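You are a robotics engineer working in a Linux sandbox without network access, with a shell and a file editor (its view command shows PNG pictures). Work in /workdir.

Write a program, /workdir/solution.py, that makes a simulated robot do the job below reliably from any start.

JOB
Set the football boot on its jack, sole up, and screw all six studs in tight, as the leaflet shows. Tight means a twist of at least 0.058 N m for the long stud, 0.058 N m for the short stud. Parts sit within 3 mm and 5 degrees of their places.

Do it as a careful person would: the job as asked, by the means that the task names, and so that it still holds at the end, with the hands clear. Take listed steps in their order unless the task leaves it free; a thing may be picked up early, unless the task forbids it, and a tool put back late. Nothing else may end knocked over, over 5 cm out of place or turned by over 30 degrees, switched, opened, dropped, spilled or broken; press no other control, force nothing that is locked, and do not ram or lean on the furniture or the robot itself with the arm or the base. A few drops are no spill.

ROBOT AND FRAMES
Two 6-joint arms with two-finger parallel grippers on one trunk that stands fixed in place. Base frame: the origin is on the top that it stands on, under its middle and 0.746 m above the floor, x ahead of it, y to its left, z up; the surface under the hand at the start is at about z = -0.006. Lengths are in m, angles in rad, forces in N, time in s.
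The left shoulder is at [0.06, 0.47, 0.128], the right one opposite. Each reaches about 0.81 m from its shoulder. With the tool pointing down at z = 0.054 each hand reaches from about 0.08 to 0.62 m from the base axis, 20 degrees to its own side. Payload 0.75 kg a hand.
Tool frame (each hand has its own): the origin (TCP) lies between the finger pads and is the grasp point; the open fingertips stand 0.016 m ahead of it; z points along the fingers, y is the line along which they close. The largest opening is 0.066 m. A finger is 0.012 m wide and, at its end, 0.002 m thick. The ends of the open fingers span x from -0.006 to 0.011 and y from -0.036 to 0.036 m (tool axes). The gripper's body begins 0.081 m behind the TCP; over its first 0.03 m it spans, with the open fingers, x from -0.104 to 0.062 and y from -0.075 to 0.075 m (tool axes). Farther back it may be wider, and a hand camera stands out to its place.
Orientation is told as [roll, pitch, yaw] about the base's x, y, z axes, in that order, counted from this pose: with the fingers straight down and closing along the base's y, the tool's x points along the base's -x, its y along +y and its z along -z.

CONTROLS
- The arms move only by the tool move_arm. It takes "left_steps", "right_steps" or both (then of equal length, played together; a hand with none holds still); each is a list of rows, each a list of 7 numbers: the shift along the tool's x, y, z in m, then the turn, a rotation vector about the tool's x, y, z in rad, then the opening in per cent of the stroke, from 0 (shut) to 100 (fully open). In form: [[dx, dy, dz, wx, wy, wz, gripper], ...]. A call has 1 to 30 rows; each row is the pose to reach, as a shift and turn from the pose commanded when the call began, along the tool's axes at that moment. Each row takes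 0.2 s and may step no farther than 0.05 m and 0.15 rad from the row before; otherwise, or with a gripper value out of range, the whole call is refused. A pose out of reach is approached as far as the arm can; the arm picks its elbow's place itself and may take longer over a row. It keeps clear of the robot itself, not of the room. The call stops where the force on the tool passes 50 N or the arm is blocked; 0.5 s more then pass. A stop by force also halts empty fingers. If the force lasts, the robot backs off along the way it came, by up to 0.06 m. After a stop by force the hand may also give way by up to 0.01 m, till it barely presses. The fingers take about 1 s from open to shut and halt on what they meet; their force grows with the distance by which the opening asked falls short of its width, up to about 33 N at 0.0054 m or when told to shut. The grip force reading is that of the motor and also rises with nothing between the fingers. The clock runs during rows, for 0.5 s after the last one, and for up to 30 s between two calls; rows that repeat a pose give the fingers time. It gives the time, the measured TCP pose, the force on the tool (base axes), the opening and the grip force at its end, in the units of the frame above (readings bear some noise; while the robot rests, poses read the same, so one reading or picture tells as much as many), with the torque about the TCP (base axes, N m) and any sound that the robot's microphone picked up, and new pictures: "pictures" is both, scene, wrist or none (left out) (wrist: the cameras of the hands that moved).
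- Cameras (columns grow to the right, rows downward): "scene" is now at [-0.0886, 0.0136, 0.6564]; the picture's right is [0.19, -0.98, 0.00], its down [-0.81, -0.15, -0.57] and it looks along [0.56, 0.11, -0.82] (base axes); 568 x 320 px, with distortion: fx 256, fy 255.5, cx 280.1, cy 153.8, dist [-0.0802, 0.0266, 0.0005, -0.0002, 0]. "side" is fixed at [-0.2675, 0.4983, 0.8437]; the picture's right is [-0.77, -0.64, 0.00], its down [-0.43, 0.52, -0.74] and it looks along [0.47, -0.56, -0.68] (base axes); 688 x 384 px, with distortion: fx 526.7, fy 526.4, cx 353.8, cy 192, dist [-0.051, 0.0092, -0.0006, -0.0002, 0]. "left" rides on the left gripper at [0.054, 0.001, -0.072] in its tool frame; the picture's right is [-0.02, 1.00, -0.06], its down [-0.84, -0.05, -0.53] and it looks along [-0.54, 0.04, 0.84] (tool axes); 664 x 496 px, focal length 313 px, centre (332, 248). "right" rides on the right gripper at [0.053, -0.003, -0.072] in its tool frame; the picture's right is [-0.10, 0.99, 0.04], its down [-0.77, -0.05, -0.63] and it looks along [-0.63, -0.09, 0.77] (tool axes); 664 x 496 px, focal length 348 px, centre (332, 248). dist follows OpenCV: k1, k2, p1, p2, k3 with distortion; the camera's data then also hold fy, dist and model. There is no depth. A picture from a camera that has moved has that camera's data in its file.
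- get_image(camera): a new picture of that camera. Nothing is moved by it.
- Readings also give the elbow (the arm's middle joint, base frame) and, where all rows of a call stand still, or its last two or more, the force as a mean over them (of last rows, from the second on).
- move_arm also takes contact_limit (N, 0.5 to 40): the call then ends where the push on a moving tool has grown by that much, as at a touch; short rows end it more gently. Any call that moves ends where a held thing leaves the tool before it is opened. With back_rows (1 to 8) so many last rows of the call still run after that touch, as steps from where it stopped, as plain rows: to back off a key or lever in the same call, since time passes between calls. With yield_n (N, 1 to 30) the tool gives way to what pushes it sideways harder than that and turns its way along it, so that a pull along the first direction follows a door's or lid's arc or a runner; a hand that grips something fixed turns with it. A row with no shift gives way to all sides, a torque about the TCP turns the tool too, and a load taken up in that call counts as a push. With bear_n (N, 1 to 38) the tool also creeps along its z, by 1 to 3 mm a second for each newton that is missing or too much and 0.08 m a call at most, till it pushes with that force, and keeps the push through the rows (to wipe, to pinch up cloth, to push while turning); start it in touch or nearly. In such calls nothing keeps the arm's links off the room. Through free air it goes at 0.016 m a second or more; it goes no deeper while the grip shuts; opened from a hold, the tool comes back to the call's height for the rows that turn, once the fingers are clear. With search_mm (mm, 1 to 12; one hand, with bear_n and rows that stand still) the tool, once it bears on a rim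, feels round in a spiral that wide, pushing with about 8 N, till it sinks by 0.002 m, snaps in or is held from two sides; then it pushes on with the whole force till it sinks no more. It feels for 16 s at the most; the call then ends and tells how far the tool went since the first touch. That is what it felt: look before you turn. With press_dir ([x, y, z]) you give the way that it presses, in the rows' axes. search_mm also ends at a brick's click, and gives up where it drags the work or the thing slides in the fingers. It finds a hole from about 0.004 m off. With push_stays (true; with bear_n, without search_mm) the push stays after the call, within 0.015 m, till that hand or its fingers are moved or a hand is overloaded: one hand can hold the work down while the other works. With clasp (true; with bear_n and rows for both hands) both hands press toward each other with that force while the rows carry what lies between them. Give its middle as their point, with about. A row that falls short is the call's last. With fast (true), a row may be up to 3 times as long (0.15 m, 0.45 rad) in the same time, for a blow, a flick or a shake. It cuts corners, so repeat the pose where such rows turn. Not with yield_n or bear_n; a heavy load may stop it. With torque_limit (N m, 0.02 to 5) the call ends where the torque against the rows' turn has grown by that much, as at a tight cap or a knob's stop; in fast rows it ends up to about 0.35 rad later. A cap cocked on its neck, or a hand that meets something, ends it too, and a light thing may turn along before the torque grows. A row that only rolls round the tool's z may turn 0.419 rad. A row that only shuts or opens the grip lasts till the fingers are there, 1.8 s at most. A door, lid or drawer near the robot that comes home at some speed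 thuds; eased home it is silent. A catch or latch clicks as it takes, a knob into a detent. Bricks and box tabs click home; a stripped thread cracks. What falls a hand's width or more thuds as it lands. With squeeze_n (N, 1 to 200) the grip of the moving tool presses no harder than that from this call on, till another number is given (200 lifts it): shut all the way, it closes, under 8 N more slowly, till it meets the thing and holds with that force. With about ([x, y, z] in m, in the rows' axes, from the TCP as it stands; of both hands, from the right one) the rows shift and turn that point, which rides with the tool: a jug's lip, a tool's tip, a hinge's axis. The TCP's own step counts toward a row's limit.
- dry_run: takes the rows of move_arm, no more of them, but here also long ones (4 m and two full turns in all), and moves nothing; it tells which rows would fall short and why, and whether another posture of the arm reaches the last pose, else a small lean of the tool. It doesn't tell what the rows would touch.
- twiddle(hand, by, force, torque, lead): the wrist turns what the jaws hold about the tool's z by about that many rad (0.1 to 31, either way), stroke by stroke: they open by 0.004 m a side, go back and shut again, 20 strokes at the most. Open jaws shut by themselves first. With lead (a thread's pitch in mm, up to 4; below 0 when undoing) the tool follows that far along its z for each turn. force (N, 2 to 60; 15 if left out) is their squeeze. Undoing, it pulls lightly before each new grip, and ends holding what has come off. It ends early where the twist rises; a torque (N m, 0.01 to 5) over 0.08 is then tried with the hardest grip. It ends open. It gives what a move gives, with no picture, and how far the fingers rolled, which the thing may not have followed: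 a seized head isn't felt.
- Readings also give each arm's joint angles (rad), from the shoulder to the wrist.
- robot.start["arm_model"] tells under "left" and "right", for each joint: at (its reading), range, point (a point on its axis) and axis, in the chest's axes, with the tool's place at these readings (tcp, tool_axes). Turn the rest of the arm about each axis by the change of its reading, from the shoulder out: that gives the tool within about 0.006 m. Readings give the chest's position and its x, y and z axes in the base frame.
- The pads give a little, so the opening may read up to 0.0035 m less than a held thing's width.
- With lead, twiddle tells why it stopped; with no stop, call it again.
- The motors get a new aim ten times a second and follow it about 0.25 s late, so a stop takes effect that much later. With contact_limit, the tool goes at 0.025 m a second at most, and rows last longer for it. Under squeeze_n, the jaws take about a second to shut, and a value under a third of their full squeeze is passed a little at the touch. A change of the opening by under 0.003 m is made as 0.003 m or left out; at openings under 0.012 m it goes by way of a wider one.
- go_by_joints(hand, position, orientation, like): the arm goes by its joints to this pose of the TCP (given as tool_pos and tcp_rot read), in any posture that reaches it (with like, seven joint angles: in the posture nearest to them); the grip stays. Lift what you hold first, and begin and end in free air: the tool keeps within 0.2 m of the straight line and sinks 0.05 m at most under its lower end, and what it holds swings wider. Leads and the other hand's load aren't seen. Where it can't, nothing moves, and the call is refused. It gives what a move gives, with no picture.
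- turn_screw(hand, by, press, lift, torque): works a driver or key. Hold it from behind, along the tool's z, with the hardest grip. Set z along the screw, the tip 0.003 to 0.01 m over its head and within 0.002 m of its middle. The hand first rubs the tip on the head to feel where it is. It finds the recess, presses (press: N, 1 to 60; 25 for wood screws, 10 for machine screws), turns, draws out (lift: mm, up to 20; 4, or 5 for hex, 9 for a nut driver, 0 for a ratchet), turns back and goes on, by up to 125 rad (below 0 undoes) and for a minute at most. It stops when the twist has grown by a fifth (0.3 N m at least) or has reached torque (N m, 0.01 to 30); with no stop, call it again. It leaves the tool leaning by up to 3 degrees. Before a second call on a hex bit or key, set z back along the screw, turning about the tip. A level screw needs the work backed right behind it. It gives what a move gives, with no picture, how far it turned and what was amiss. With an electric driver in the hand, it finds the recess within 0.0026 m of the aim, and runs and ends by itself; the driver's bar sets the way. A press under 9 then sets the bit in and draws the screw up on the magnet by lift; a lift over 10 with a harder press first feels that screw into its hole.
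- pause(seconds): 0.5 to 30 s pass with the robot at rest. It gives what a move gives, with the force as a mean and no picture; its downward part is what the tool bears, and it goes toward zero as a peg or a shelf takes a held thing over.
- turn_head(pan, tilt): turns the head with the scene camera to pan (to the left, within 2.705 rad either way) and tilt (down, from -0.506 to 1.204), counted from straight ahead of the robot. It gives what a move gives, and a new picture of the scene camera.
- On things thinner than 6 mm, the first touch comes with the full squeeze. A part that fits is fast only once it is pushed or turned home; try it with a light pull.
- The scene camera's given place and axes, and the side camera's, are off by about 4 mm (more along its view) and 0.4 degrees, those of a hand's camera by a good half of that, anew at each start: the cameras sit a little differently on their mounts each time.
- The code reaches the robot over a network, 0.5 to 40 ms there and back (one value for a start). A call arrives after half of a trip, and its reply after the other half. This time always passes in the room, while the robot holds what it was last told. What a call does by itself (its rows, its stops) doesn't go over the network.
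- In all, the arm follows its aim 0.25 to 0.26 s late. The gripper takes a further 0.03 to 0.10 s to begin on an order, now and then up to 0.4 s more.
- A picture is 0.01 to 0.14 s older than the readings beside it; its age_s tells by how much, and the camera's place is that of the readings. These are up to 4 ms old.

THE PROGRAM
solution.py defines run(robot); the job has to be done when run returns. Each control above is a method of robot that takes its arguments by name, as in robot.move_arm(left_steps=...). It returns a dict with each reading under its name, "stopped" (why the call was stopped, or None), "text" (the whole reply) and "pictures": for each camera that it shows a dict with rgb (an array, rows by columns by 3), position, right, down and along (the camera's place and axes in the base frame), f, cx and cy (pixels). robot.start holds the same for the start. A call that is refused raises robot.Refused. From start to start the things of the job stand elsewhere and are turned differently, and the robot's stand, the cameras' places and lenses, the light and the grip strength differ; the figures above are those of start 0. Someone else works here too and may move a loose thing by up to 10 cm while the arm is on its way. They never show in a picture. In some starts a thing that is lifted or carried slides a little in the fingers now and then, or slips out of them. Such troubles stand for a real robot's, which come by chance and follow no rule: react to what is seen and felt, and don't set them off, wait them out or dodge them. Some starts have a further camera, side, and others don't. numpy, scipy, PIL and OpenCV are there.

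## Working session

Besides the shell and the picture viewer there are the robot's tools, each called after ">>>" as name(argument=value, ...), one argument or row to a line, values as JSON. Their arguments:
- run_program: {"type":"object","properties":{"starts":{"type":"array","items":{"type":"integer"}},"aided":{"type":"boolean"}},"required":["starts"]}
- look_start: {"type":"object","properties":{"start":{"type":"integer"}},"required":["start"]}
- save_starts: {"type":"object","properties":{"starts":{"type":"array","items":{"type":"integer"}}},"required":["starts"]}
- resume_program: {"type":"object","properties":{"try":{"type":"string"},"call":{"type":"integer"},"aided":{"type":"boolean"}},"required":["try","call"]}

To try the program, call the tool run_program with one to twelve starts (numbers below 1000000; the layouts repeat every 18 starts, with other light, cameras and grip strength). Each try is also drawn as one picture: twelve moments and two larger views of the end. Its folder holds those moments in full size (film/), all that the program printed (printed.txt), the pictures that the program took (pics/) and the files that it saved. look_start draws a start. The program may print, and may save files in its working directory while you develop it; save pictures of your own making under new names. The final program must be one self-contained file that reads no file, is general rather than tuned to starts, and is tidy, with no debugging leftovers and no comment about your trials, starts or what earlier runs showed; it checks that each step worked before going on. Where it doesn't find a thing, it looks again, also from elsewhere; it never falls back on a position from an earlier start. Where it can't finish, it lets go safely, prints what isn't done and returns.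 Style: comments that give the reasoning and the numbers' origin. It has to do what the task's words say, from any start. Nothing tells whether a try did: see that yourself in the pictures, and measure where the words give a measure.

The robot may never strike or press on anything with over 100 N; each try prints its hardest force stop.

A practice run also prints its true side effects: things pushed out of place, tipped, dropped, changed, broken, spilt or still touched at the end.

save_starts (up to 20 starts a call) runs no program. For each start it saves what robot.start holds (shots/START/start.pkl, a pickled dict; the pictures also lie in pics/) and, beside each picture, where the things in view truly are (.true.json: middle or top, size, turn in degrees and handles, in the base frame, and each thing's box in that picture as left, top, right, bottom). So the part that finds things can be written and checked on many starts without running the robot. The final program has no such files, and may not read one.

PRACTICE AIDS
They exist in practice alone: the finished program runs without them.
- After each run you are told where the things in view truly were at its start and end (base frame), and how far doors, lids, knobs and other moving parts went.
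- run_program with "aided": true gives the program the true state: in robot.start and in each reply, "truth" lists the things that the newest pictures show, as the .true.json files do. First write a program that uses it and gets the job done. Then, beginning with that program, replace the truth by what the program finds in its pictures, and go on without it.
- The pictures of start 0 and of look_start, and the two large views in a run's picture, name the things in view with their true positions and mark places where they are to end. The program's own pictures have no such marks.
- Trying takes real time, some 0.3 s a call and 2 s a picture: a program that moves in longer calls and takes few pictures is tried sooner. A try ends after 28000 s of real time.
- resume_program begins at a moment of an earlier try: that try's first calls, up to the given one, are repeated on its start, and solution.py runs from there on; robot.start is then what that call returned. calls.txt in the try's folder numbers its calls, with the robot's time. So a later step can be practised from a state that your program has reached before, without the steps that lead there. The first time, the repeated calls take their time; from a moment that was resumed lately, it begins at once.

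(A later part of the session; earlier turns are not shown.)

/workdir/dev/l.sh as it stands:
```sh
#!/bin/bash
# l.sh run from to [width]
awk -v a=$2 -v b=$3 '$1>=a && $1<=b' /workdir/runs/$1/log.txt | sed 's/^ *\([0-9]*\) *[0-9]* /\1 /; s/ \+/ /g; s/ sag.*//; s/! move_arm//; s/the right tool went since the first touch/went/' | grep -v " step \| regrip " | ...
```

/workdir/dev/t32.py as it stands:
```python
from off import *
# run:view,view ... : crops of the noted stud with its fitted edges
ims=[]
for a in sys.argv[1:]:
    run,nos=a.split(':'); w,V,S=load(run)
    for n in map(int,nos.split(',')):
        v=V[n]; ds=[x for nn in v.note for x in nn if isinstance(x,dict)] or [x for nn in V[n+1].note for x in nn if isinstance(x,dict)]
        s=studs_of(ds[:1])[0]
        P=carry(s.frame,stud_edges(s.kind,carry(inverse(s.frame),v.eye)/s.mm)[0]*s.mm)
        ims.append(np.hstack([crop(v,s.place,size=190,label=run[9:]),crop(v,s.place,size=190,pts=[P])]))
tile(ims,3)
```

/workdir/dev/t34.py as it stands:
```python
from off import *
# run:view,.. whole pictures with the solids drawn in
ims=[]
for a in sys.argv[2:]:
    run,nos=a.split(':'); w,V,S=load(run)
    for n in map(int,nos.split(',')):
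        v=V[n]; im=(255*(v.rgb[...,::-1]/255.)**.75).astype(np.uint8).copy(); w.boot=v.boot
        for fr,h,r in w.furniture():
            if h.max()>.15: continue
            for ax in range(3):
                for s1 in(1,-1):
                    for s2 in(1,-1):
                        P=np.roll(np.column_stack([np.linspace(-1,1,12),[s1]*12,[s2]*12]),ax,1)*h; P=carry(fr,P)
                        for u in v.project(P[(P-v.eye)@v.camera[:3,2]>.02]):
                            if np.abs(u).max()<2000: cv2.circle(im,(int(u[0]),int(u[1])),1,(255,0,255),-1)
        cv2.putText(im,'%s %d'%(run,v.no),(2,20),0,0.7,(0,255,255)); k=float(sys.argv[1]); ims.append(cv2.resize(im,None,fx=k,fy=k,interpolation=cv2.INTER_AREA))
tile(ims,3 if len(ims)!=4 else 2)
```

View /workdir/dev/v.png

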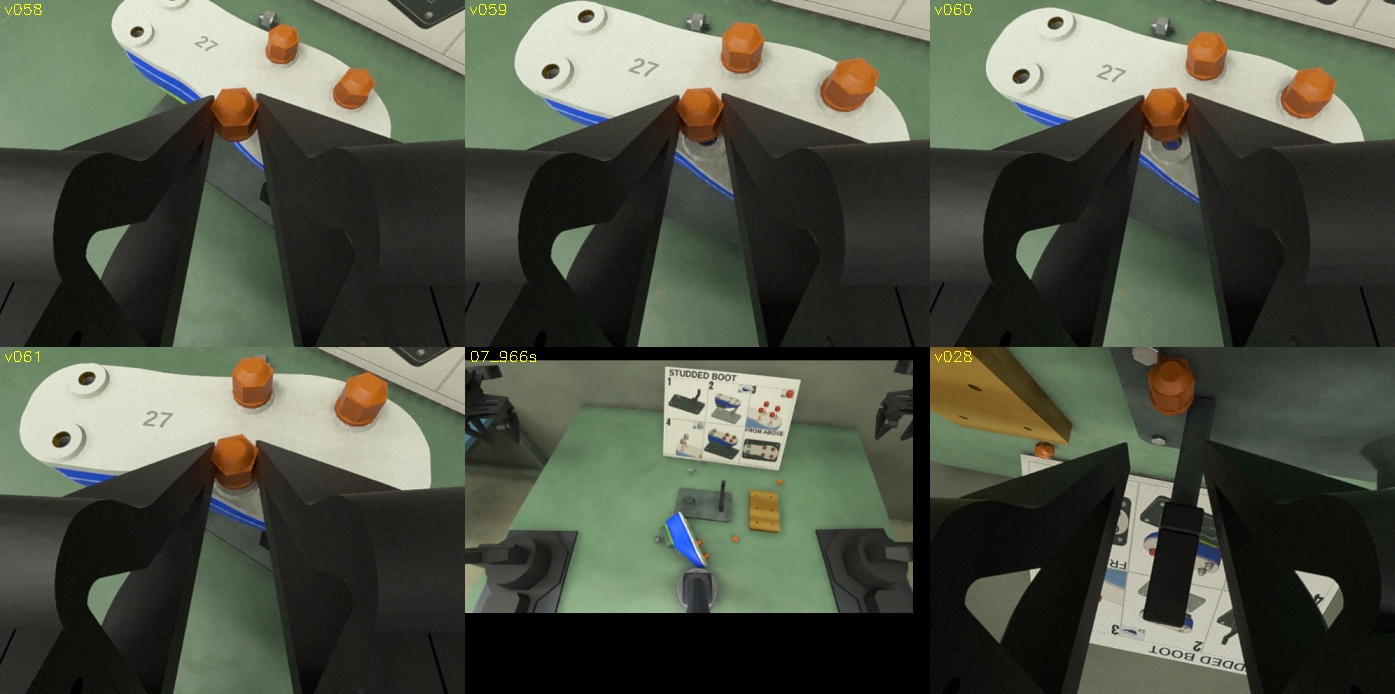

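```bash
cd /workdir
for d in runs/030_start*; do echo "== $d"; grep -E " down | caught\? |pulled| plan " $d/log.txt | sed 's/^ *\([0-9]*\) *[0-9]* /\1 /; s/ \+/ /g; s/ sag.*//; s/ w1.*F/ F/; s/ T\[.*//; s/slant//' | awk '/plan/{printf "%s %s %d|",$3,$4,$5; next} /down/{printf "%s |",$0; next} /caught/{sub(/.*caught\?/,""); print; next} {print}' ; done | cut -c1-170
```

```text
== runs/030_start36
left 2 55|139 down [ 0.88 -0.35 1.54] [-1.02 -0.53 2.56] F[-0.5 3.4 7. ] | [-1.31 -0.2 2.07] [ 0.49 0.11 -2.41]
right 1 55|306 down [ 0.16 -0.25 -0.48] [ 0.55 0.82 -0.5 ] F[2.1 0.3 4.5] | [-0.61 -0.05 -0.86] [ 0.67 -0.63 0.52]
right 0 55|456 down [-0.35 -0.26 0.39] [ 1.51 -0.42 0.71] F[-0.6 -0.1 9.2] | [-0.32 -0.65 0.64] [ 0.15 0.64 -0.72]
right 3 47|568 down [-0.3 0.25 -0.13] [1.66 0.86 1.03] F[-0.5 3.4 7.9] | [-0.62 -0.1 1.87] [ 0.02 0.1 -1.97]
right 5 55|706 down [-0.09 -0.3 0.3 ] [1.26 0.56 2.5 ] F[0.5 1.6 6. ] | [-1.53 0.18 2.48] [-0.27 -0.23 -2.9 ]
712 pulled 0.701 [-1.47 -1.73 1.39]
right 4 47|815 down [-0.07 0.13 0.82] [0.24 0.5 3.07] F[-2.7 3.5 10.3] | [-1.27 -0.16 -2.14] [-1.88 -0.19 1.63]
== runs/030_start37
left 2 55|209 down [-0.51 -0.48 0.14] [0.33 0.63 0.7 ] F[-0.8 6.4 9.3] | [-1.07 0.14 0.95] [ 0.38 0.42 -1.32]
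right 0 55|347 down [-0.98 0.18 0.25] [2.35 0.81 1.74] F[-1. 2.4 6.6] | [-2.41 0.45 0.01] [-2.21 -0.5 -0.95]
352 pulled 3.784 [-0.42 -0.76 5.87]
364 down [-0.42 0.61 0.23] [ 0.75 0.06 -1.79] F[ 0.4 -0.7 3.7] | [ 0.31 -0.07 -1.13] [-0.15 0.07 1.16]
right 1 55|469 down [-0.61 0.12 -0.27] [ 2.27 -0.15 1.27] F[ 0.9 -1.5 6.7] | [0.64 0.29 1.26] [-0.45 0.98 -0.96]
left 3 63|592 down [ 0.1 0.51 -0.14] [2.63 0.57 1.3 ] F[1.3 3.9 7.6] | [0.92 0.68 0.13] [-1.03 -0.29 0.41]
left 4 55|705 down [ 0.13 -0.45 -0.16] [-0.59 0.55 1.49] F[ 0. 4.6 10. ] | [ 0.07 -0.34 0.71] [-0.13 -0.49 -0.61]
left 5 80|810 down [-0.1 -0.6 0.3] [0.93 0.52 0.65] F[-4. 4.3 7.2] | [ 0.49 1.2 -0.22] [-0.92 0.79 0.51]
== runs/030_start38
== runs/030_start39
left 2 55|206 down [-0.03 0.16 -0.53] [ 0.42 -1.47 -0.69] F[0.1 0.9 4.9] | [ 0.32 -0.4 -1.2 ] [0.03 0.44 1.22]
right 0 55|345 down [0.27 0.47 1.18] [ 0.38 -0.11 -0.37] F[-1.3 -0.3 7.8] | [ 0.76 -0.3 -0.49] [0.58 0.01 0.76]
right 3 47|443 down [ 0.45 -0.48 -0.14] [ 0.51 0.56 -0.98] F[-0.6 0.3 8.8] | [ 0.22 0.02 -0.94] [-0.07 0.03 0.96]
right 1 72|551 down [0.31 0.04 0.04] [ 0.56 -1.36 -0.63] F[ 1.2 -3.7 6.1] | [ 0.97 -0.31 0.32] [-0.65 0.77 0.35]
right 4 55|658 down [ 0.15 -0.31 -0.01] [0.05 0.72 1.53] F[-1.7 2. 8.4] | [-0.28 0.59 1.71] [ 0.2 -0.72 -1.67]
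right 5 55|763 down [-1.24 0.33 1.32] [-0.23 1.2 -0.66] F[1.3 1. 7.3] | [ 1.25 -0.53 -2.31] [-0.57 -0.12 2.62]
== runs/030_start40
left 3 55|134 down [ 0.37 0.71 -0.04] [-0.29 -0.8 -1.22] F[0.9 2.1 8.6] | [ 0.79 0.18 -1.54] [-0.16 0.13 1.73]
right 1 55|260 down [ 0.56 -0.53 -0.35] [ 0.49 0.82 -1.51] F[-2.3 3. 7.5] | [ 0.56 -0.36 -0.51] [0.38 0.27 0.69]
left 2 63|372 down [-0.37 -0.07 -0.22] [ 0.51 -0.41 -1.59] F[-1. 0. 7.1] | [ 0.87 -0.16 -0.76] [ 0.35 -0.18 1.1 ]
right 0 55|477 down [-0.64 -1.18 -0.61] [ 1.45 2.92 -0.31] F[0.7 1.2 6.8] | [-0.05 -2.83 -0.1 ] [-2.52 -1.29 0.07]
483 pulled 3.072 [-0.5 -0.66 5.52]
492 down [-0.23 -0.35 0.29] [ 1.07 -0.41 -1.8 ] F[-1.4 0.1 5.1] | [ 0.94 -0.53 -1.42] [0.06 0.6 1.68]
right 5 55|577 down [ 0.72 -0.12 -0.47] [-0.14 0.59 0.79] F[-0.9 -0.2 7.9] | [-1.17 -0.06 1.55] [-0.47 -0.11 -1.88]
left 4 55|663 down [ 0.14 0.08 -0.71] [-0.49 -1.68 0.53] F[-3.6 0.1 9.8] | [-0.1 -0.44 -0.29] [0.05 0.48 0.23]
== runs/030_start41
left 3 55|228 down [0.1 0.52 0.16] [-0.6 -0.53 -0.58] F[2.4 1.3 7.7] | [ 0.35 0.28 -0.89] [-0.14 0.24 0.96]
right 0 55|356 down [0.52 0.01 0.63] [-0.24 -0.1 -3.31] F[0.6 1.8 3.3] | [ 1.04 0.28 -3.01] [0.35 0.07 3.17]
right 1 72|448 down [-0.44 0.15 0.25] [-0.06 -0.21 -2.17] F[ 0.3 -0.5 6.2] | [ 2.09 -0.78 0.23] [-1.7 0.95 1.12]
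453 pulled 4.448 [-0.9 -1.03 4.43]
465 down [-1.02 -0.89 0.3 ] [ 1.72 1.9 -1.69] F[ 1.1 -0.1 3. ] | [ 1.23 0.66 -2.9 ] [ 0.95 -0.35 3.06]
left 2 72|581 down [0.02 0.39 0.33] [ 0.76 -0.69 -0.94] F[-2. 1.3 7.7] | [1.34 0.27 0.03] [ 0.74 -0.77 0.86]
right 4 55|703 down [-0.01 -0.66 0.59] [0.74 1.77 3.19] F[-0.6 0.1 5.6] | [-3.34 1.42 1.53] [-1.4 -2.59 -2.61]
707 pulled 3.516 [ 0.85 -0.08 3.5 ]
716 down [0.41 0.41 0.02] [-0.18 0.27 1.01] F[-0.6 0.7 6.7] | [-1.46 0.25 0.35] [-0.98 -0.77 -0.87]
left 5 63|814 down [ 0.36 -0.26 0.15] [ 0.59 0.42 -0.56] F[2.5 5.5 9.5] | [ 0.96 -0.09 -0.68] [-0.35 -0.29 1.09]
== runs/030_start44
right 1 55|178 down [-0.68 0.01 0.17] [ 0.76 -0.72 -1.88] F[-0.4 -0.9 4.5] | [-0.22 -0.94 -1.92] [-0.25 1.29 1.7 ]
right 2 55|321 down [-0.37 0.32 1.33] [ 0.98 -1.04 -1.33] F[-2. -2.8 6. ] | [-0.25 -0.61 -1.32] [-0.47 0.87 1.1 ]
left 3 55|423 down [ 0.53 -0.04 0.36] [ 1. -0.8 -0.54] F[0.8 1.2 4.1] | [-0.14 0.26 -1.04] [0.15 0.57 0.9 ]
right 0 55|523 down [0. 0.18 0.05] [ 0.78 -0.82 -1.18] F[-2.4 -2.6 8.4] | [-1.31 -0.42 -2.4 ] [-1.82 1.27 1.66]
right 4 55|622 down [0.15 0.36 0.15] [ 0.2 0.26 -1.55] F[0. 2.4 4.3] | [-1.41 -0.02 -2.77] [-2.45 -0.08 1.91]
right 5 47|718 down [ 0.62 -0.46 0.41] [-0.16 1.15 -0.32] F[4.8 1.4 7.4] | [ 0.9 -0.4 -1.46] [-0.51 0.27 1.66]
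== runs/030_start45
right 2 55|138 down [-0.56 0.47 0.14] [ 0.43 -0.3 0.4 ] F[-1.4 1.3 6.7] | [ 0.35 -0.11 -0.44] [0.17 0.08 0.55]
left 3 55|292 down [ 0.1 0.38 -0.36] [1.27 0.01 0.99] F[-0.7 3. 8.3] | [0.2 0.11 0.17] [-0.26 -0.09 -0.07]
right 0 55|421 down [ 0.64 -0.51 0.41] [-0.13 1.15 -3.21] F[ 1.3 -0.1 3.4] | [ -1.7 -2.38 -12.69] [ 3.34 -6.19 10.96]
425 pulled 6.966 [0.32 0.32 5.71]
433 down [-0.26 -0.04 -0.38] [-0.02 0.46 -4.23] F[ 1.9 -0.4 3.2] | [-0.33 -0.8 -4.96] [ 1.46 -2.99 3.79]
== runs/030_start46
right 0 55|157 down [-0.18 -0.06 0.01] [ 0.92 -0.24 -1.98] F[-1.5 -2.5 5.7] | [-0.26 -0.23 -2.49] [-1.13 0.44 2.2 ]
left 2 55|282 down [0.24 0.42 0.31] [-0.44 -0.55 0.34] F[0.5 2.6 7.8] | [-0.49 -0.66 -0.12] [ 0.79 -0.26 -0.07]
left 3 55|388 down [-0.14 0.22 0.73] [0.79 0.32 0.38] F[2. 2. 8.] | [-0.39 0.01 -0.45] [0.4 0.32 0.3 ]
right 1 72|487 down [-0.49 -0.13 0.09] [ 0.63 -0.63 -1.41] F[ 0.5 -2.5 6.5] | [ 1.13 0.28 -1.56] [0.25 0.13 1.92]
right 4 55|628 down [-1.13 0.23 -0.3 ] [-0.22 1.54 0.22] F[-0.8 -2.1 4.5] | [-0.01 0.18 1.62] [ 0.65 -0.01 -1.5 ]
right 5 40|733 down [ 0.36 -0.17 0.71] [ 0.15 0.35 -1.12] F[0.9 1.9 5.1] | [ 0.39 -0.11 -1.76] [-0.14 0.06 1.81]
== runs/030_start47
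right 3 55|left 3 55|205 down [-0.5 0.97 1.49] [ 0.21 -1.13 -0.12] F[-0.3 0.5 5.7] | [ 0.4 0.51 -0.14] [-0.6 0.1 0.26]
right 1 55|355 down [0.37 0.08 0.38] [ 1. 0.71 -2.65] F[0.2 0.4 2.9] | [ 1.18 -0.27 -2.37] [-0.15 -0.24 2.65]
right 2 55|467 down [-0.65 -0.04 0.59] [1.45 2.4 1.11] F[0.5 2. 6.3] | [-3.53 1.83 -1.1 ] [-3.02 -2.75 -0.52]
471 pulled 5.380 [0.6 0.2 4.86]
481 down [-0.37 -0.5 0.27] [1.57 3.07 1.13] F[-0.3 0.3 8. ] | [-3.27 2.46 -0.66] [-2.39 -3.29 -0.79]
485 pulled 4.174 [ 0.37 -0.2 4.07]
== runs/030_start50
left 2 55|216 down [0.3 0.38 0.54] [-1.2 -1.15 -0.91] F[1. 0.7 6.9] | [-0.53 0.17 -1.14] [0.78 0.61 0.8 ]
right 1 72|355 down [ 0.03 0.53 -0.5 ] [ 0.43 -0.61 -0.84] F[ 2.5 -3.7 8. ] | [0.04 1.03 1.3 ] [ 0.27 1.31 -0.98]
left 3 63|474 down [-0.41 0.16 0.7 ] [ 1.4 -0.64 0.85] F[ 0.9 -1. 6.5] | [-0.26 0.65 -0.23] [-0.13 0.72 0.06]
right 0 63|596 down [0.06 0.31 0.16] [ 0.75 0.56 -4.12] F[0. 0.9 2.9] | [-0.34 -0.12 -4.06] [-2.49 -0.82 3.13]
right 0 63|687 down [-0.44 0.32 -0.44] [ 1.15 -1.04 0.05] F[-4.2 -8. 12. ] | [-1.93 -0.7 -2.72] [-3.15 -0.51 1.23]
692 pulled 5.242 [-0.19 0.35 3.92]
701 down [-0.73 0.06 0.54] [ 1.46 -0.13 -0.05] F[-2.5 -5.8 9.3] | [-0.35 0.64 0.57] [ 0.25 -0.59 -0.67]
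right 5 55|798 down [-0.47 -0.1 0.59] [1.49 0.48 0.52] F[0. 1.3 6.5] | [-1.72 -0.1 0.41] [-1.34 -0.17 -1.15]
802 pulled 1.796 [0.26 0.39 4.27]
left 4 63|left 4 63|957 down [-0.78 0.11 0.55] [ 1.85 -2.44 1.98] F[-1.7 2.6 8.5] | [-2.91 -1.09 0.13] [-1.42 2.23 -1.63]
961 pulled 5.747 [-0.4 -0.42 5.3 ]
971 down [0.82 0.15 0.09] [-0.03 -0.59 2.28] F[-3. 2.7 9.9] | [-0.63 -1.44 2.64] [ 1.49 0.79 -2.57]
976 pulled 4.712 [-0.25 0.74 5.32]
988 down [ 0.09 -0.21 0.61] [ 1.79 -1.29 -1.18] F[-0.6 0.9 8.1] | [-0.47 -0.89 -1.11] [-0.59 1.19 0.68]
== runs/030_start51
right 1 55|194 down [-0.5 -0.52 0.47] [2.14 2.07 2.89] F[-2.4 0.2 7.9] | [-4.22 3.25 -4.09] [-4.93 -4.07 2.08]
198 pulled 3.945 [-0.05 -0.53 3.98]
207 down [-0.35 0.06 -0.82] [-0.22 0.42 -1.56] F[ 0.8 -0.5 3.3] | [-0.07 -0.33 -1.92] [ 0.49 -0.76 1.73]
right 3 55|357 down [-0.33 0.15 -0.11] [ 1.52 0.82 -0.38] F[-0.4 1.4 7.1] | [ 0.31 0.07 -0.55] [ 0.04 -0.07 0.63]
left 0 47|483 down [-0.08 -0.25 -0.48] [-0.07 0.21 -0.97] F[-0.7 -3.5 3.6] | [-0.28 -0.31 -2.75] [-0.94 0.51 2.57]
right 2 47|600 down [ 0.23 0.25 -0.02] [ 0.97 -0.24 0.14] F[-2.5 -0.4 7.1] | [ 0.46 -0.04 0.16] [ 0.47 0.14 -0. ]
right 5 55|723 down [ 0.36 -0.25 -0.47] [0.57 0.73 0.54] F[-3.1 -0.5 7.5] | [-0.66 -0.11 0.06] [-0.52 -0.23 -0.35]
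right 4 47|right 4 47|880 down [-1.23 -1.85 -0.43] [2.88 4.19 1.65] F[-1.2 1.2 4.3] | [-5.3 -0.95 -0.64] [-4.7 -2.53 -0.93]
884 pulled 4.476 [0.89 0.42 4.01]
896 down [-0.24 -0.56 1.15] [-0.2 1.24 -0.05] F[0.3 2.5 5.3] | [0.27 0.06 0.49] [ 0.37 0.21 -0.37]
```

```bash
cd /workdir && dev/l.sh 030_start38 85 170 200 | head -40; for r in 37 41 50 51; do echo == $r; grep -E "passing|nearer|held|searched|went|seated|TROUBLE|thud" runs/030_start$r/log.txt | sed 's/^ *\([0-9]*\) *[0-9]* /\1 /; s/ \+/ /g; s/! move_arm//; s/the right tool went since the first touch/went/' | cut -c1-130 | head -28; done
```

```text
87 gripped [ 0.29 -0.57 -0.88] 0.013
97 inspect 27 short 1.666 [191.86 139.26 3.17] est y150 t89 | truth ('short', [0.193, 0.137, 0.003], 150.0, 90) 0.579
97 checkpoint 97 cleared
99 boot 0.934 0.014
101 boot close 0.830 0.001
104  ['stopped in row 7 (left hand): the held thing left the tool; the commanded pose is now the measured one'] ('left', [0.2628, 0.2244, 0.1219], [0.846, -0.084, 0.0, 2.033, 0.059, 1.166, 0.281])
104 TROUBLE the left arm was stopped in row 7 (left hand): the held thing left the tool; the commanded pose is now the measured one
109 seated 30 0.089 [-1.18 -7.32 0.99] [0. 0. 0.01]
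113 boot 0.941 0.013
115 boot close 0.831 0.001
123 passing [ 1.8 2.9 -0.8] [-0. 0.01 0. ]
127 nearer 0.681 [ 0.52 -3.17 0.07]
135 held 0.385 [ 0.17 0.42 -0.85] [ 0.02 -0. 0. ]
137  ['stopped in row 15 (right hand): the held thing left the tool; the commanded pose is now the measured one'] ('right', [0.2559, 0.0203, 0.1334], [1.164, 0.693, 0.0, 0.84, 0.07, 1.656, -0.185])
137 TROUBLE the right arm was stopped in row 15 (right hand): the held thing left the tool; the commanded pose is now the measured one
142 seated 37 0.056 [1.15 0.7 2.48] [ 0. 0. -0.01]
146 boot 0.574 0.045
150 boot 0.577 0.044
154 boot 0.568 0.042
154 TROUBLE the boot is not to be seen standing on the table
156 seated 44 0.096 [-3.11 -7.56 -2.04] [0. 0. 0.02]
160 boot 0.555 0.043
164 boot 0.524 0.042
168 boot 0.583 0.044
168 TROUBLE the boot is not to be seen standing on the table
170 seated 51 0.090 [-3.54 -8.75 1.1 ] [0. 0. 0.05]
== 37
157 passing [ 3.41 -1.93 -6.38] [-0.03 -0. -0.02]
160 nearer 0.558 [-0.58 -0.14 -0.4 ]
167 held 0.316 [ 0.18 -0.6 -0.74] [-0.01 -0. 0. ]
170 held 0.406 [-0.12 0.19 0.19] [-0. -0.01 0. ]
172 held 0.405 [ 0.24 -0.24 -0.24] [-0. -0. -0.]
178  ['went: [0.0046, 0.0041, 0.0008]']
179 held 0.404 [0.87 0.46 0.41] [ 0. -0.1 0.01]
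179 searched [-18.39 -7.45 -20.76] [ 0.67 -0.76 1.34]
181 held 0.407 [-0.02 -0.27 0.19] [ 0. -0.01 -0. ]
183 held 0.417 [ 0.07 0.06 -0.47] [-0.01 0. 0. ]
189  ['went: [-0.0001, 0.0, -0.0003]']
190 held 0.408 [-0.33 0.18 0.29] [ 0. 0.03 -0. ]
190 searched [-1.71 -0.78 -1.06] [-1.51 0.05 0.65]
195 seated 54 0.731 [ 0.31 -0.17 0.52] [ 0.01 0.01 -0.02]
888 seated 100 0.795 [-0.08 -0.6 0.75] [0. 0. 0.02]
== 41
150 passing [ 1.21 -0.55 1.17] [ 0.02 0.03 -0.01]
153 nearer 0.658 [-0.75 0.01 -0.29]
162 held 0.351 [-0.53 0.26 -0.09] [-0.01 0. 0. ]
165 held 0.432 [0.68 0.28 0.56] [ 0. -0.08 -0. ]
167 held 0.432 [ 0.08 -0.22 0.11] [ 0. -0. 0.]
173  ['went: [-0.0006, 0.0002, -0.0003]']
174 held 0.405 [1.37 0.1 0.38] [-0. -0.17 -0. ]
174 searched [-15.99 -1.87 -23.2 ] [-0.24 -1.34 -2.74]
176 held 0.404 [ 0.56 0.19 -0.34] [ 0. -0. 0.]
178 held 0.402 [-0.02 -0.27 -0.2 ] [0. 0. 0.]
184  ['right hand out of reach, approached as far as the arm can: row 5 (row 5: the arm is stretched; short by 0.0 m ', 'went: [-0
185 held 0.402 [ 0.42 -0.21 0.25] [-0.01 -0.06 -0.02]
185 searched [ 13.54 6.48 -18.64] [ 1.63 18.95 3.26]
187 held 0.402 [-0.06 -0.07 -0.21] [-0. -0.01 -0. ]
189 held 0.396 [-0.13 0.49 0.24] [ 0. -0.01 -0. ]
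195  ['right hand out of reach, approached as far as the arm can: row 5 (row 5: the arm is stretched; short by 0.0 m ', 'went: [-0
196 held 0.424 [-2.68 -0.77 1.1 ] [-0.06 0.31 -0.01]
196 searched [51.76 19.18 -2.52] [ 3.68 29.49 1.79]
198 held 0.418 [-0.46 -0.07 0.09] [-0. 0. -0.]
200 held 0.422 [-0.15 0.05 -0.07] [-0.01 0.02 -0. ]
206  ['went: [-0.0013, -0.0016, 0.0008]']
207 held 0.415 [-0.04 0.04 -0.02] [-0. 0.04 0.02]
207 searched [ 0.53 -1.93 -2.87] [ 0.1 -1.32 -0.33]
212 seated 60 0.730 [0.28 0.67 0.56] [ 0.01 -0. 0.01]
890 seated 109 0.791 [-0.3 -0.07 -0.01] [0. 0. 0.03]
== 50
142 passing [ 6.85 -0.51 4.49] [-0.02 0.02 0.01]
145 nearer 0.692 [-0.16 -0.16 -0.47]
154 held 0.267 [-0.41 -0.51 -0.42] [0.01 0. 0. ]
157 held 0.303 [ 0.16 -0.07 -0.18] [-0.01 -0. 0. ]
159 held 0.295 [-0.08 -0.08 -0.03] [ 0. 0. -0.]
163  ['went: [-0.0006, 0.005, -0.0032]']
164 held 0.277 [ 0.86 -0.07 -1.2 ] [-0.01 -0.15 -0.01]
164 searched [-14.88 1.58 -20.7 ] [ 0.46 -0.36 1.02]
166 held 0.274 [ 0.3 -0.15 0.24] [0. 0. 0.]
168 held 0.278 [ 0.06 0.17 -0.27] [-0. 0. -0.]
174  ['went: [-0.0322, 0.0138, -0.0099]']
175 held 0.299 [-1.63 2.39 -1.16] [-0.03 0.17 -0.02]
175 searched [-7.06 41.8 -6.65] [ 4.74 -1.93 2.51]
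177 held 0.299 [ 0.49 -2.6 0.18] [ 0. -0. 0.]
179 held 0.296 [ 0.2 0.01 -0.04] [-0. 0. 0.]
183  ['went: [-0.0006, 0.0057, -0.002]']
184 held 0.269 [ 0.74 0.19 -1.19] [ 0.01 -0.13 0.01]
184 searched [-18.69 -0.07 -21.4 ] [-0.27 0.8 1.15]
186 held 0.268 [ 0.07 0.07 -0.08] [-0. 0. -0.]
188 held 0.272 [ 0.16 -0.35 0.22] [ 0. -0. 0.]
190  ['went: [0.0029, -0.0006, -0.017]', 'stopped in row 5 (right hand): it sank and bears again, or is held from two sides; the c
191 held 0.270 [-0.04 0.25 -0.25] [-0. -0. -0.]
191 searched [-0.67 -3.12 -0.67] [ 0.1 -0.07 1.4 ]
195 seated 50 0.721 [-0.32 -3.72 -0. ] [-0.01 -0. 0. ]
616 TROUBLE the fingers have no hold on the standing stud
621 TROUBLE the short stud does not stand in its socket
666 TROUBLE a short stud had to be laid elsewhere first
906  ['heard: thud', 'stopped in row 3 (left hand): the held thing left the tool; the commanded pose is now the measured one'] ('l
== 51
139 passing [1.8 1.35 0.27] [-0.01 0.01 0.01]
141 nearer 0.688 [ 0.34 -0.94 0.16]
148 held 0.338 [ 0.04 -0.76 0.17] [-0. 0. -0.]
151 held 0.389 [-0.06 -0.25 -0.29] [ 0. -0.01 -0. ]
153 held 0.380 [0.17 0.1 0.12] [-0. -0. 0.]
159  ['went: [0.0004, -0.0061, -0.0021]']
160 held 0.360 [ 1.37 0.21 -0.14] [ 0. -0.13 -0. ]
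160 searched [ -4.5 -1.99 -20.11] [-0.77 -0.87 1.21]
162 held 0.354 [ 0.27 -0.26 0.53] [ 0. -0. -0.]
164 held 0.364 [-0.18 0.17 -0.21] [0. 0. 0.]
167  ['went: [0.0, 0.0005, 0.0004]']
168 held 0.349 [ 0.04 0.3 -0.2 ] [0. 0.02 0. ]
168 searched [ 0.01 -0.44 -2. ] [0.91 0.27 1.48]
173 seated 41 0.718 [ 0.58 0.12 -0.4 ] [-0. 0. -0.02]
827 TROUBLE a long stud no longer lies as it was seen
977 seated 105 0.762 [-0.08 -0.02 -0.48] [0. 0. 0.02]
```

```bash
cd /workdir && for d in runs/027_start* runs/030_start*; do echo -n "${d##*/} "; grep -E "searched| seated |first touch" $d/log.txt | sed 's/^ *\([0-9]*\) *[0-9]* //; s/ \+/ /g; s/! move_arm//; s/.*the right tool went since the first touch: \(\[[^]]*\]\).*/w\1/' | awk '/searched/{n++; s=$0; next} /^w/{w=$0; next} /seated/{if(n && !t) t=$0} END{print n, w, s, t}'; done | cut -c1-200; grep -n "PIN\b\|^SEAT\|PIN," src/40_bench.py | head
```

```text
027_start10 38 w[0.0013, 0.0006, -0.0155] searched [ 0.45 -0.58 -1.3 ] seated 79 0.718 [ 0.69 -0.93 -0.07] [ 0. 0. -0.]
027_start11 1 w[0.0017, -0.0003, -0.0012] searched [-3.46 -2.28 0.64] seated 40 0.683 [-1.2 -1.36 0.7 ] [0. 0. 0.01]
027_start12 1 w[-0.0002, -0.001, -0.0004] searched [-2.01 0.47 -1.88] seated 38 0.695 [ 0.16 -0.35 -0.39] [ 0. 0. -0.01]
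027_start13 1 w[-0.0005, 0.0007, 0.0] searched [-2.93 -1.46 0.17] seated 47 0.697 [-1.1 -0.16 1. ] [0. 0. 0.03]
027_start14 8 w[0.0018, 0.005, -0.0128] searched [-2.08 -3.89 2.57] seated 65 0.723 [-0.04 -2.92 0.15] [-0.02 0.01 0.02]
027_start15 2 w[-0.0026, 0.0032, -0.0148] searched [-2.71 -0.38 -3.01] seated 62 0.691 [ 0.04 -0.63 -0.12] [0. 0. 0.02]
027_start16 1 w[0.0006, -0.002, -0.0148] searched [-1.08 -1.28 -3.27] seated 33 0.726 [-0.06 -0.71 -0.17] [ 0.01 -0. 0.01]
027_start17 1 w[-0.0007, -0.0007, -0.0004] searched [-2.54 0.25 -0.76] seated 37 0.707 [-0.48 -0.92 0.8 ] [0. 0. 0.]
027_start29 1 w[0.0014, 0.0016, 0.0004] searched [-3.15 -1.47 -0.7 ] seated 54 0.707 [-1.39 -1.43 -0.38] [0. 0. 0.]
027_start6 1 w[0.0004, 0.0009, -0.0133] searched [ 0.48 -0.69 -0.15] seated 32 0.701 [-0.17 0.71 0.06] [ 0. 0. -0.01]
027_start7 1 w[-0.0003, -0.0015, -0.0165] searched [-2.7 -2.17 -2.3 ] seated 48 0.711 [-0.12 -0.53 -0.69] [ 0. -0. -0.]
027_start8 20 w[-0.0009, -0.0016, -0.0068] searched [ 2.94 0.76 -3.94] seated 108 0.733 [1.07 0.19 0.51] [ 0. 0. -0.]
030_start36 1 w[-0.0007, -0.0015, -0.0007] searched [ 0.24 3.02 -1.82] [0.25 0.13 1.06] seated 33 0.701 [ 0.32 0.72 -2.19] [-0.02 -0.01 -0.02]
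030_start37 2 w[-0.0001, 0.0, -0.0003] searched [-1.71 -0.78 -1.06] [-1.51 0.05 0.65] seated 54 0.731 [ 0.31 -0.17 0.52] [ 0.01 0.01 -0.02]
030_start38    
030_start39 1 w[0.0012, 0.0, -0.0006] searched [-1.45 -1.55 -0.78] [ 0.34 -0.65 -0.74] seated 49 0.709 [-0.95 -1.49 -0.47] [ 0. 0. -0.01]
030_start40 1 w[0.0, -0.0012, 0.0001] searched [-0.17 -1.33 -0.74] [0.63 0.06 1.1 ] seated 33 0.718 [ 0.72 -0.17 -0.58] [0. 0. 0.01]
030_start41 4 w[-0.0013, -0.0016, 0.0008] searched [ 0.53 -1.93 -2.87] [ 0.1 -1.32 -0.33] seated 60 0.730 [0.28 0.67 0.56] [ 0.01 -0. 0.01]
030_start44 1 w[-0.0002, -0.0007, -0.0148] searched [ 1.4 0.11 -4.49] [-0.45 0.31 -0.71] seated 36 0.683 [ 1.81 -0.75 -3.65] [ 0. -0.01 -0. ]
030_start45 1 w[-0.0012, -0.0001, 0.0003] searched [-0.57 -0.48 0.05] [0.56 0.01 0.94] seated 33 0.712 [-0.59 -0.96 0.21] [ 0. 0. -0.]
030_start46 1 w[0.0001, -0.0009, 0.0] searched [-0.48 -0.13 -1.79] [0.08 0.42 4.71] seated 47 0.739 [-0.22 -0.29 0.07] [ 0.01 -0. 0.02]
030_start47 1 w[0.0011, 0.0, -0.0005] searched [-0.63 -1.9 1.22] [0.2 0.94 0.34] seated 38 0.705 [-1.08 -1.42 1.54] [ 0. 0.01 -0.01]
030_start50 4 w[0.0029, -0.0006, -0.017] searched [-0.67 -3.12 -0.67] [ 0.1 -0.07 1.4 ] seated 50 0.721 [-0.32 -3.72 -0. ] [-0.01 -0. 0. ]
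030_start51 2 w[0.0, 0.0005, 0.0004] searched [ 0.01 -0.44 -2. ] [0.91 0.27 1.48] seated 41 0.718 [ 0.58 0.12 -0.4 ] [-0. 0. -0.02]
9:PIN = np.array([-46.7, 0.5, 48.3])                  # the pin's tip
10:SEAT = 31.0                                         # height of the shoulder under the pin
138:        cone = jack @ shift(PIN * [1, 1, 0] * mm)
140:                  for radius, top in ((20, 15), (17, 22), (14, SEAT), (4, PIN[2]))]
```

```bash
cd /workdir && dev/l.sh 030_start45 405 460 150 | head -40; echo; dev/l.sh 030_start50 583 622 150; dev/l.sh 030_start45 50 100 150 | cut -c1-120; cd dev; python3 t32.py 030_start45:$(grep -E "in hand" ../runs/030_start45/log.txt | awk '$1>405{printf "%s%s",c,$5;c=","}') 030_start50:$(grep -E "in hand" ../runs/030_start50/log.txt | awk '$1>583&&$1<622{printf "%s%s",c,$5;c=","}')
```

```text
410 gripped [ 2.32 -4.23 -6.7 ] 0.015
414 in hand 49 0.155 0.188 [ 0.69 -2.64 9.35] est y-128 t1 | truth ('short', [0.287, -0.106, 0.139], -34.0, 8)
414 so 0.188 0.187 [ 0.69 -2.64 9.35] [ 0. 0. -0.36]
414 socket 49 0.635 [-0.01 -0.51 1.06]
421 down [ 0.64 -0.51 0.41] [-0.13 1.15 -3.21] w15.2 g32 F[ 1.3 -0.1 3.4] T[-0.15 0.06 0.09]
423 in hand 50 0.164 0.213 [ 1.75 -0.33 9.3 ] est y-135 t0 | truth ('short', [0.264, -0.084, 0.128], -50.0, 6)
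423 so 0.213 0.205 [ 1.75 -0.33 9.3 ] [0. 0. 0.18]
423 socket 50 0.678 [ 0.17 0.42 -0.53]
423 caught? [ -1.7 -2.38 -12.69] [ 3.34 -6.19 10.96]
425 in hand 51 0.141 0.159 [-0.46 -0.03 -3.88] est y-157 t0 | truth ('short', [0.264, -0.083, 0.133], -50.0, 6)
425 so 0.141 0.211 [-0.37 2. 0.01] [ 0.24 0.06 -0.07]
425 socket 51 0.681 [ 0. 0.33 -0.69]
425 pulled 6.966 [0.32 0.32 5.71]
429 in hand 52 0.182 0.204 [-0.22 -0.54 -4.04] est y-121 t0 | truth ('short', [0.287, -0.111, 0.164], -43.0, 16)
429 so 0.182 0.140 [-0.37 -0.87 0.06] [-0. 0. 0.47]
429 socket 52 0.696 [ 0.13 0.77 -0.47]
433 down [-0.26 -0.04 -0.38] [-0.02 0.46 -4.23] w15.2 g32 F[ 1.9 -0.4 3.2] T[-0.02 0.11 0.04]
435 in hand 53 0.238 0.242 [ 0.29 -0.16 0.25] est y-90 t0 | truth ('short', [0.267, -0.09, 0.134], -55.0, 16)
435 so 0.238 0.182 [ 0.35 -0.2 -0.01] [-0. 0. 0.75]
435 socket 53 0.666 [-0.27 -0.18 -0.42]
435 caught? [-0.33 -0.8 -4.96] [ 1.46 -2.99 3.79]
437 checkpoint 437 started
442 socket 54 0.608 [ 0.36 0. -0.6 ]
442 socket 55 0.703 [-0.56 -0.2 -0.2 ]
442 standing 54 0.164 0.260 [-0.29 0.55 3.25] gap -2.148 -0.232 est y130 t0 | truth ('short', [0.261, -0.097, 0.115], 19.0, 110)
448  ['heard: thud'] ('right', [0.2684, -0.0917, 0.1235], [1.065, 0.3, 0.0, 1.518, 0.007, 1.344, -2.272])
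452 TROUBLE the fingers have no hold on the standing stud
452 checkpoint 452 started
457 socket 56 0.724 [-0.48 0.21 -0. ]
457 socket 57 0.628 [ 1.26 0.16 -0.53]
457 standing 56 0.202 0.159 [-0.69 -0.17 1.74] gap -3.660 0.030 est y146 t0 | truth ('short', [0.259, -0.042, 0.112], -40.0, 0)
457 TROUBLE the short stud does not stand in its socket
457 TROUBLE no short stud lies within reach
457 TROUBLE no short stud lies within reach
457 TROUBLE no short stud lies within reach
457 TROUBLE no short stud lies within reach
457 TROUBLE no short stud lies within reach
457 TROUBLE no short stud lies within reach

588 gripped [ 3.93 -3.1 -2.91] 0.015
592 in hand 73 0.117 0.123 [-0.2 1.97 4.41] est y84 t1 | truth ('short', [0.187, -0.07, 0.148], -170.0, 6)
592 so 0.117 0.105 [0.12 1.51 0.04] [-0. 0. -0.41]
592 socket 73 0.618 [ 4.92 0.89 -1.55]
596 down [0.06 0.31 0.16] [ 0.75 0.56 -4.12] w14.3 g31 F[0. 0.9 2.9] T[-0.09 -0.04 -0.11]
598 in hand 74 0.177 0.165 [-0.74 -2.55 3.04] est y46 t0 | truth ('short', [0.216, -0.057, 0.116], 175.0, 4)
598 so 0.177 0.161 [-0.95 -2.44 0.18] [-0. 0. -0.41]
598 socket 74 0.613 [ 0.4 -0.78 -0.55]
598 caught? [-0.34 -0.12 -4.06] [-2.49 -0.82 3.13]
600 checkpoint 600 started
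605 socket 75 0.667 [-1.66 0.08 1.45]
605 socket 76 0.682 [-1.2 -0.23 0.44]
605 standing 75 0.221 0.184 [ 0.71 -1.01 9.23] gap 3.765 0.157 est y134 t0 | truth ('short', [0.216, -0.057, 0.116], 174.0, 0)
616 TROUBLE the fingers have no hold on the standing stud
616 checkpoint 616 started
621 socket 77 0.767 [-0.59 0.11 0.01]
621 socket 78 0.660 [ 0.07 -0.13 -0.62]
621 standing 77 0.183 0.172 [0.64 0.02 4.53] gap -0.942 0.019 est y74 t0 | truth ('short', [0.251, -0.063, 0.11], -122.0, 0)
621 TROUBLE the short stud does not stand in its socket
52 pick 21 left short 1.465 [-0.71 0.57 -0.39] 1.211 est y64 t89 | truth ('short', [0.247, 0.047, 0.016], 64.0, 90)
55 gripped [0.75 0.27 0.87] 0.018
64 inspect 22 short 1.614 [119.64 115.72 6.08] est y150 t89 | truth ('short', [0.125, 0.116, 0.006], 150.0, 90) 0.619
68 pick 23 right long 1.293 [0.29 0.07 0.09] 1.322 est y35 t89 | truth ('long ', [0.277, -0.036, 0.016], 35.0, 90)
72 gripped [-0.53 -0.13 0.43] 0.022
82 inspect 24 long 1.207 [ 195.68 -109.17 6.08] est y179 t89 | truth ('long ', [0.196, -0.109, 0.006], 180.0, 90) 0.464
82 checkpoint 82 cleared
86 boot 0.890 0.008
88 boot close 0.848 0.000
95 passing [-0.91 0.46 0.04] [ 0.01 -0. -0.01]
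97 nearer 0.620 [-0.01 -0.53 -0.38]
```

View /workdir/dev/v.png

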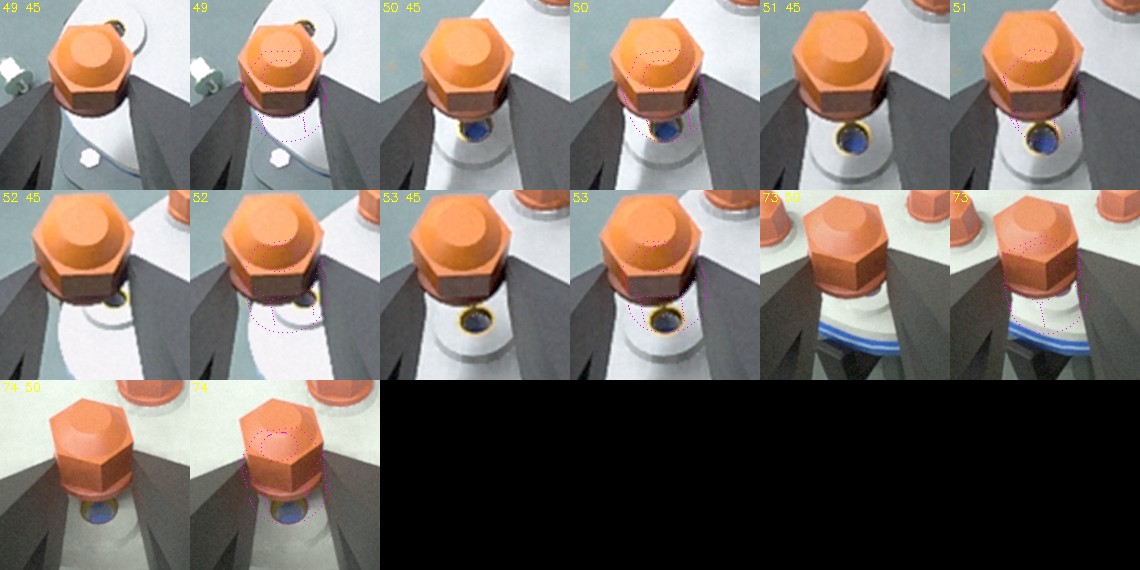

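```bash
cd /workdir && grep -hE " pick | gripped " runs/030_start*/log.txt | grep gripped | sed 's/.*\[//; s/\]//' | awk '{n=sqrt($1*$1+$2*$2+$3*$3); printf "%.1f ", n} END{print ""}' | tr ' ' '\n' | sort -n | tail -12 | tr '\n' ' '; dev/l.sh 030_start45 398 410 150|tail -4;  dev/l.sh 030_start50 576 588 150|tail -4; cd dev; python3 t34.py 0.75 030_start45:48 030_start50:72
```

```text
1.8 1.8 1.9 2.2 2.3 2.4 2.6 2.7 2.8 2.8 5.8 8.3 399 checkpoint 399 next stud
399 plan right 0 slant 55.000
403 pick 48 right short 1.529 [0.57 0.19 0.56] 1.395 est y-106 t89 | truth ('short', [0.315, -0.12, 0.006], -107.0, 90)
410 gripped [ 2.32 -4.23 -6.7 ] 0.015
577 checkpoint 577 next stud
577 plan right 0 slant 63.000
581 pick 72 right short 1.499 [-0.92 0.21 0.62] 1.176 est y-34 t89 | truth ('short', [0.254, -0.109, 0.003], -33.0, 90)
588 gripped [ 3.93 -3.1 -2.91] 0.015
```

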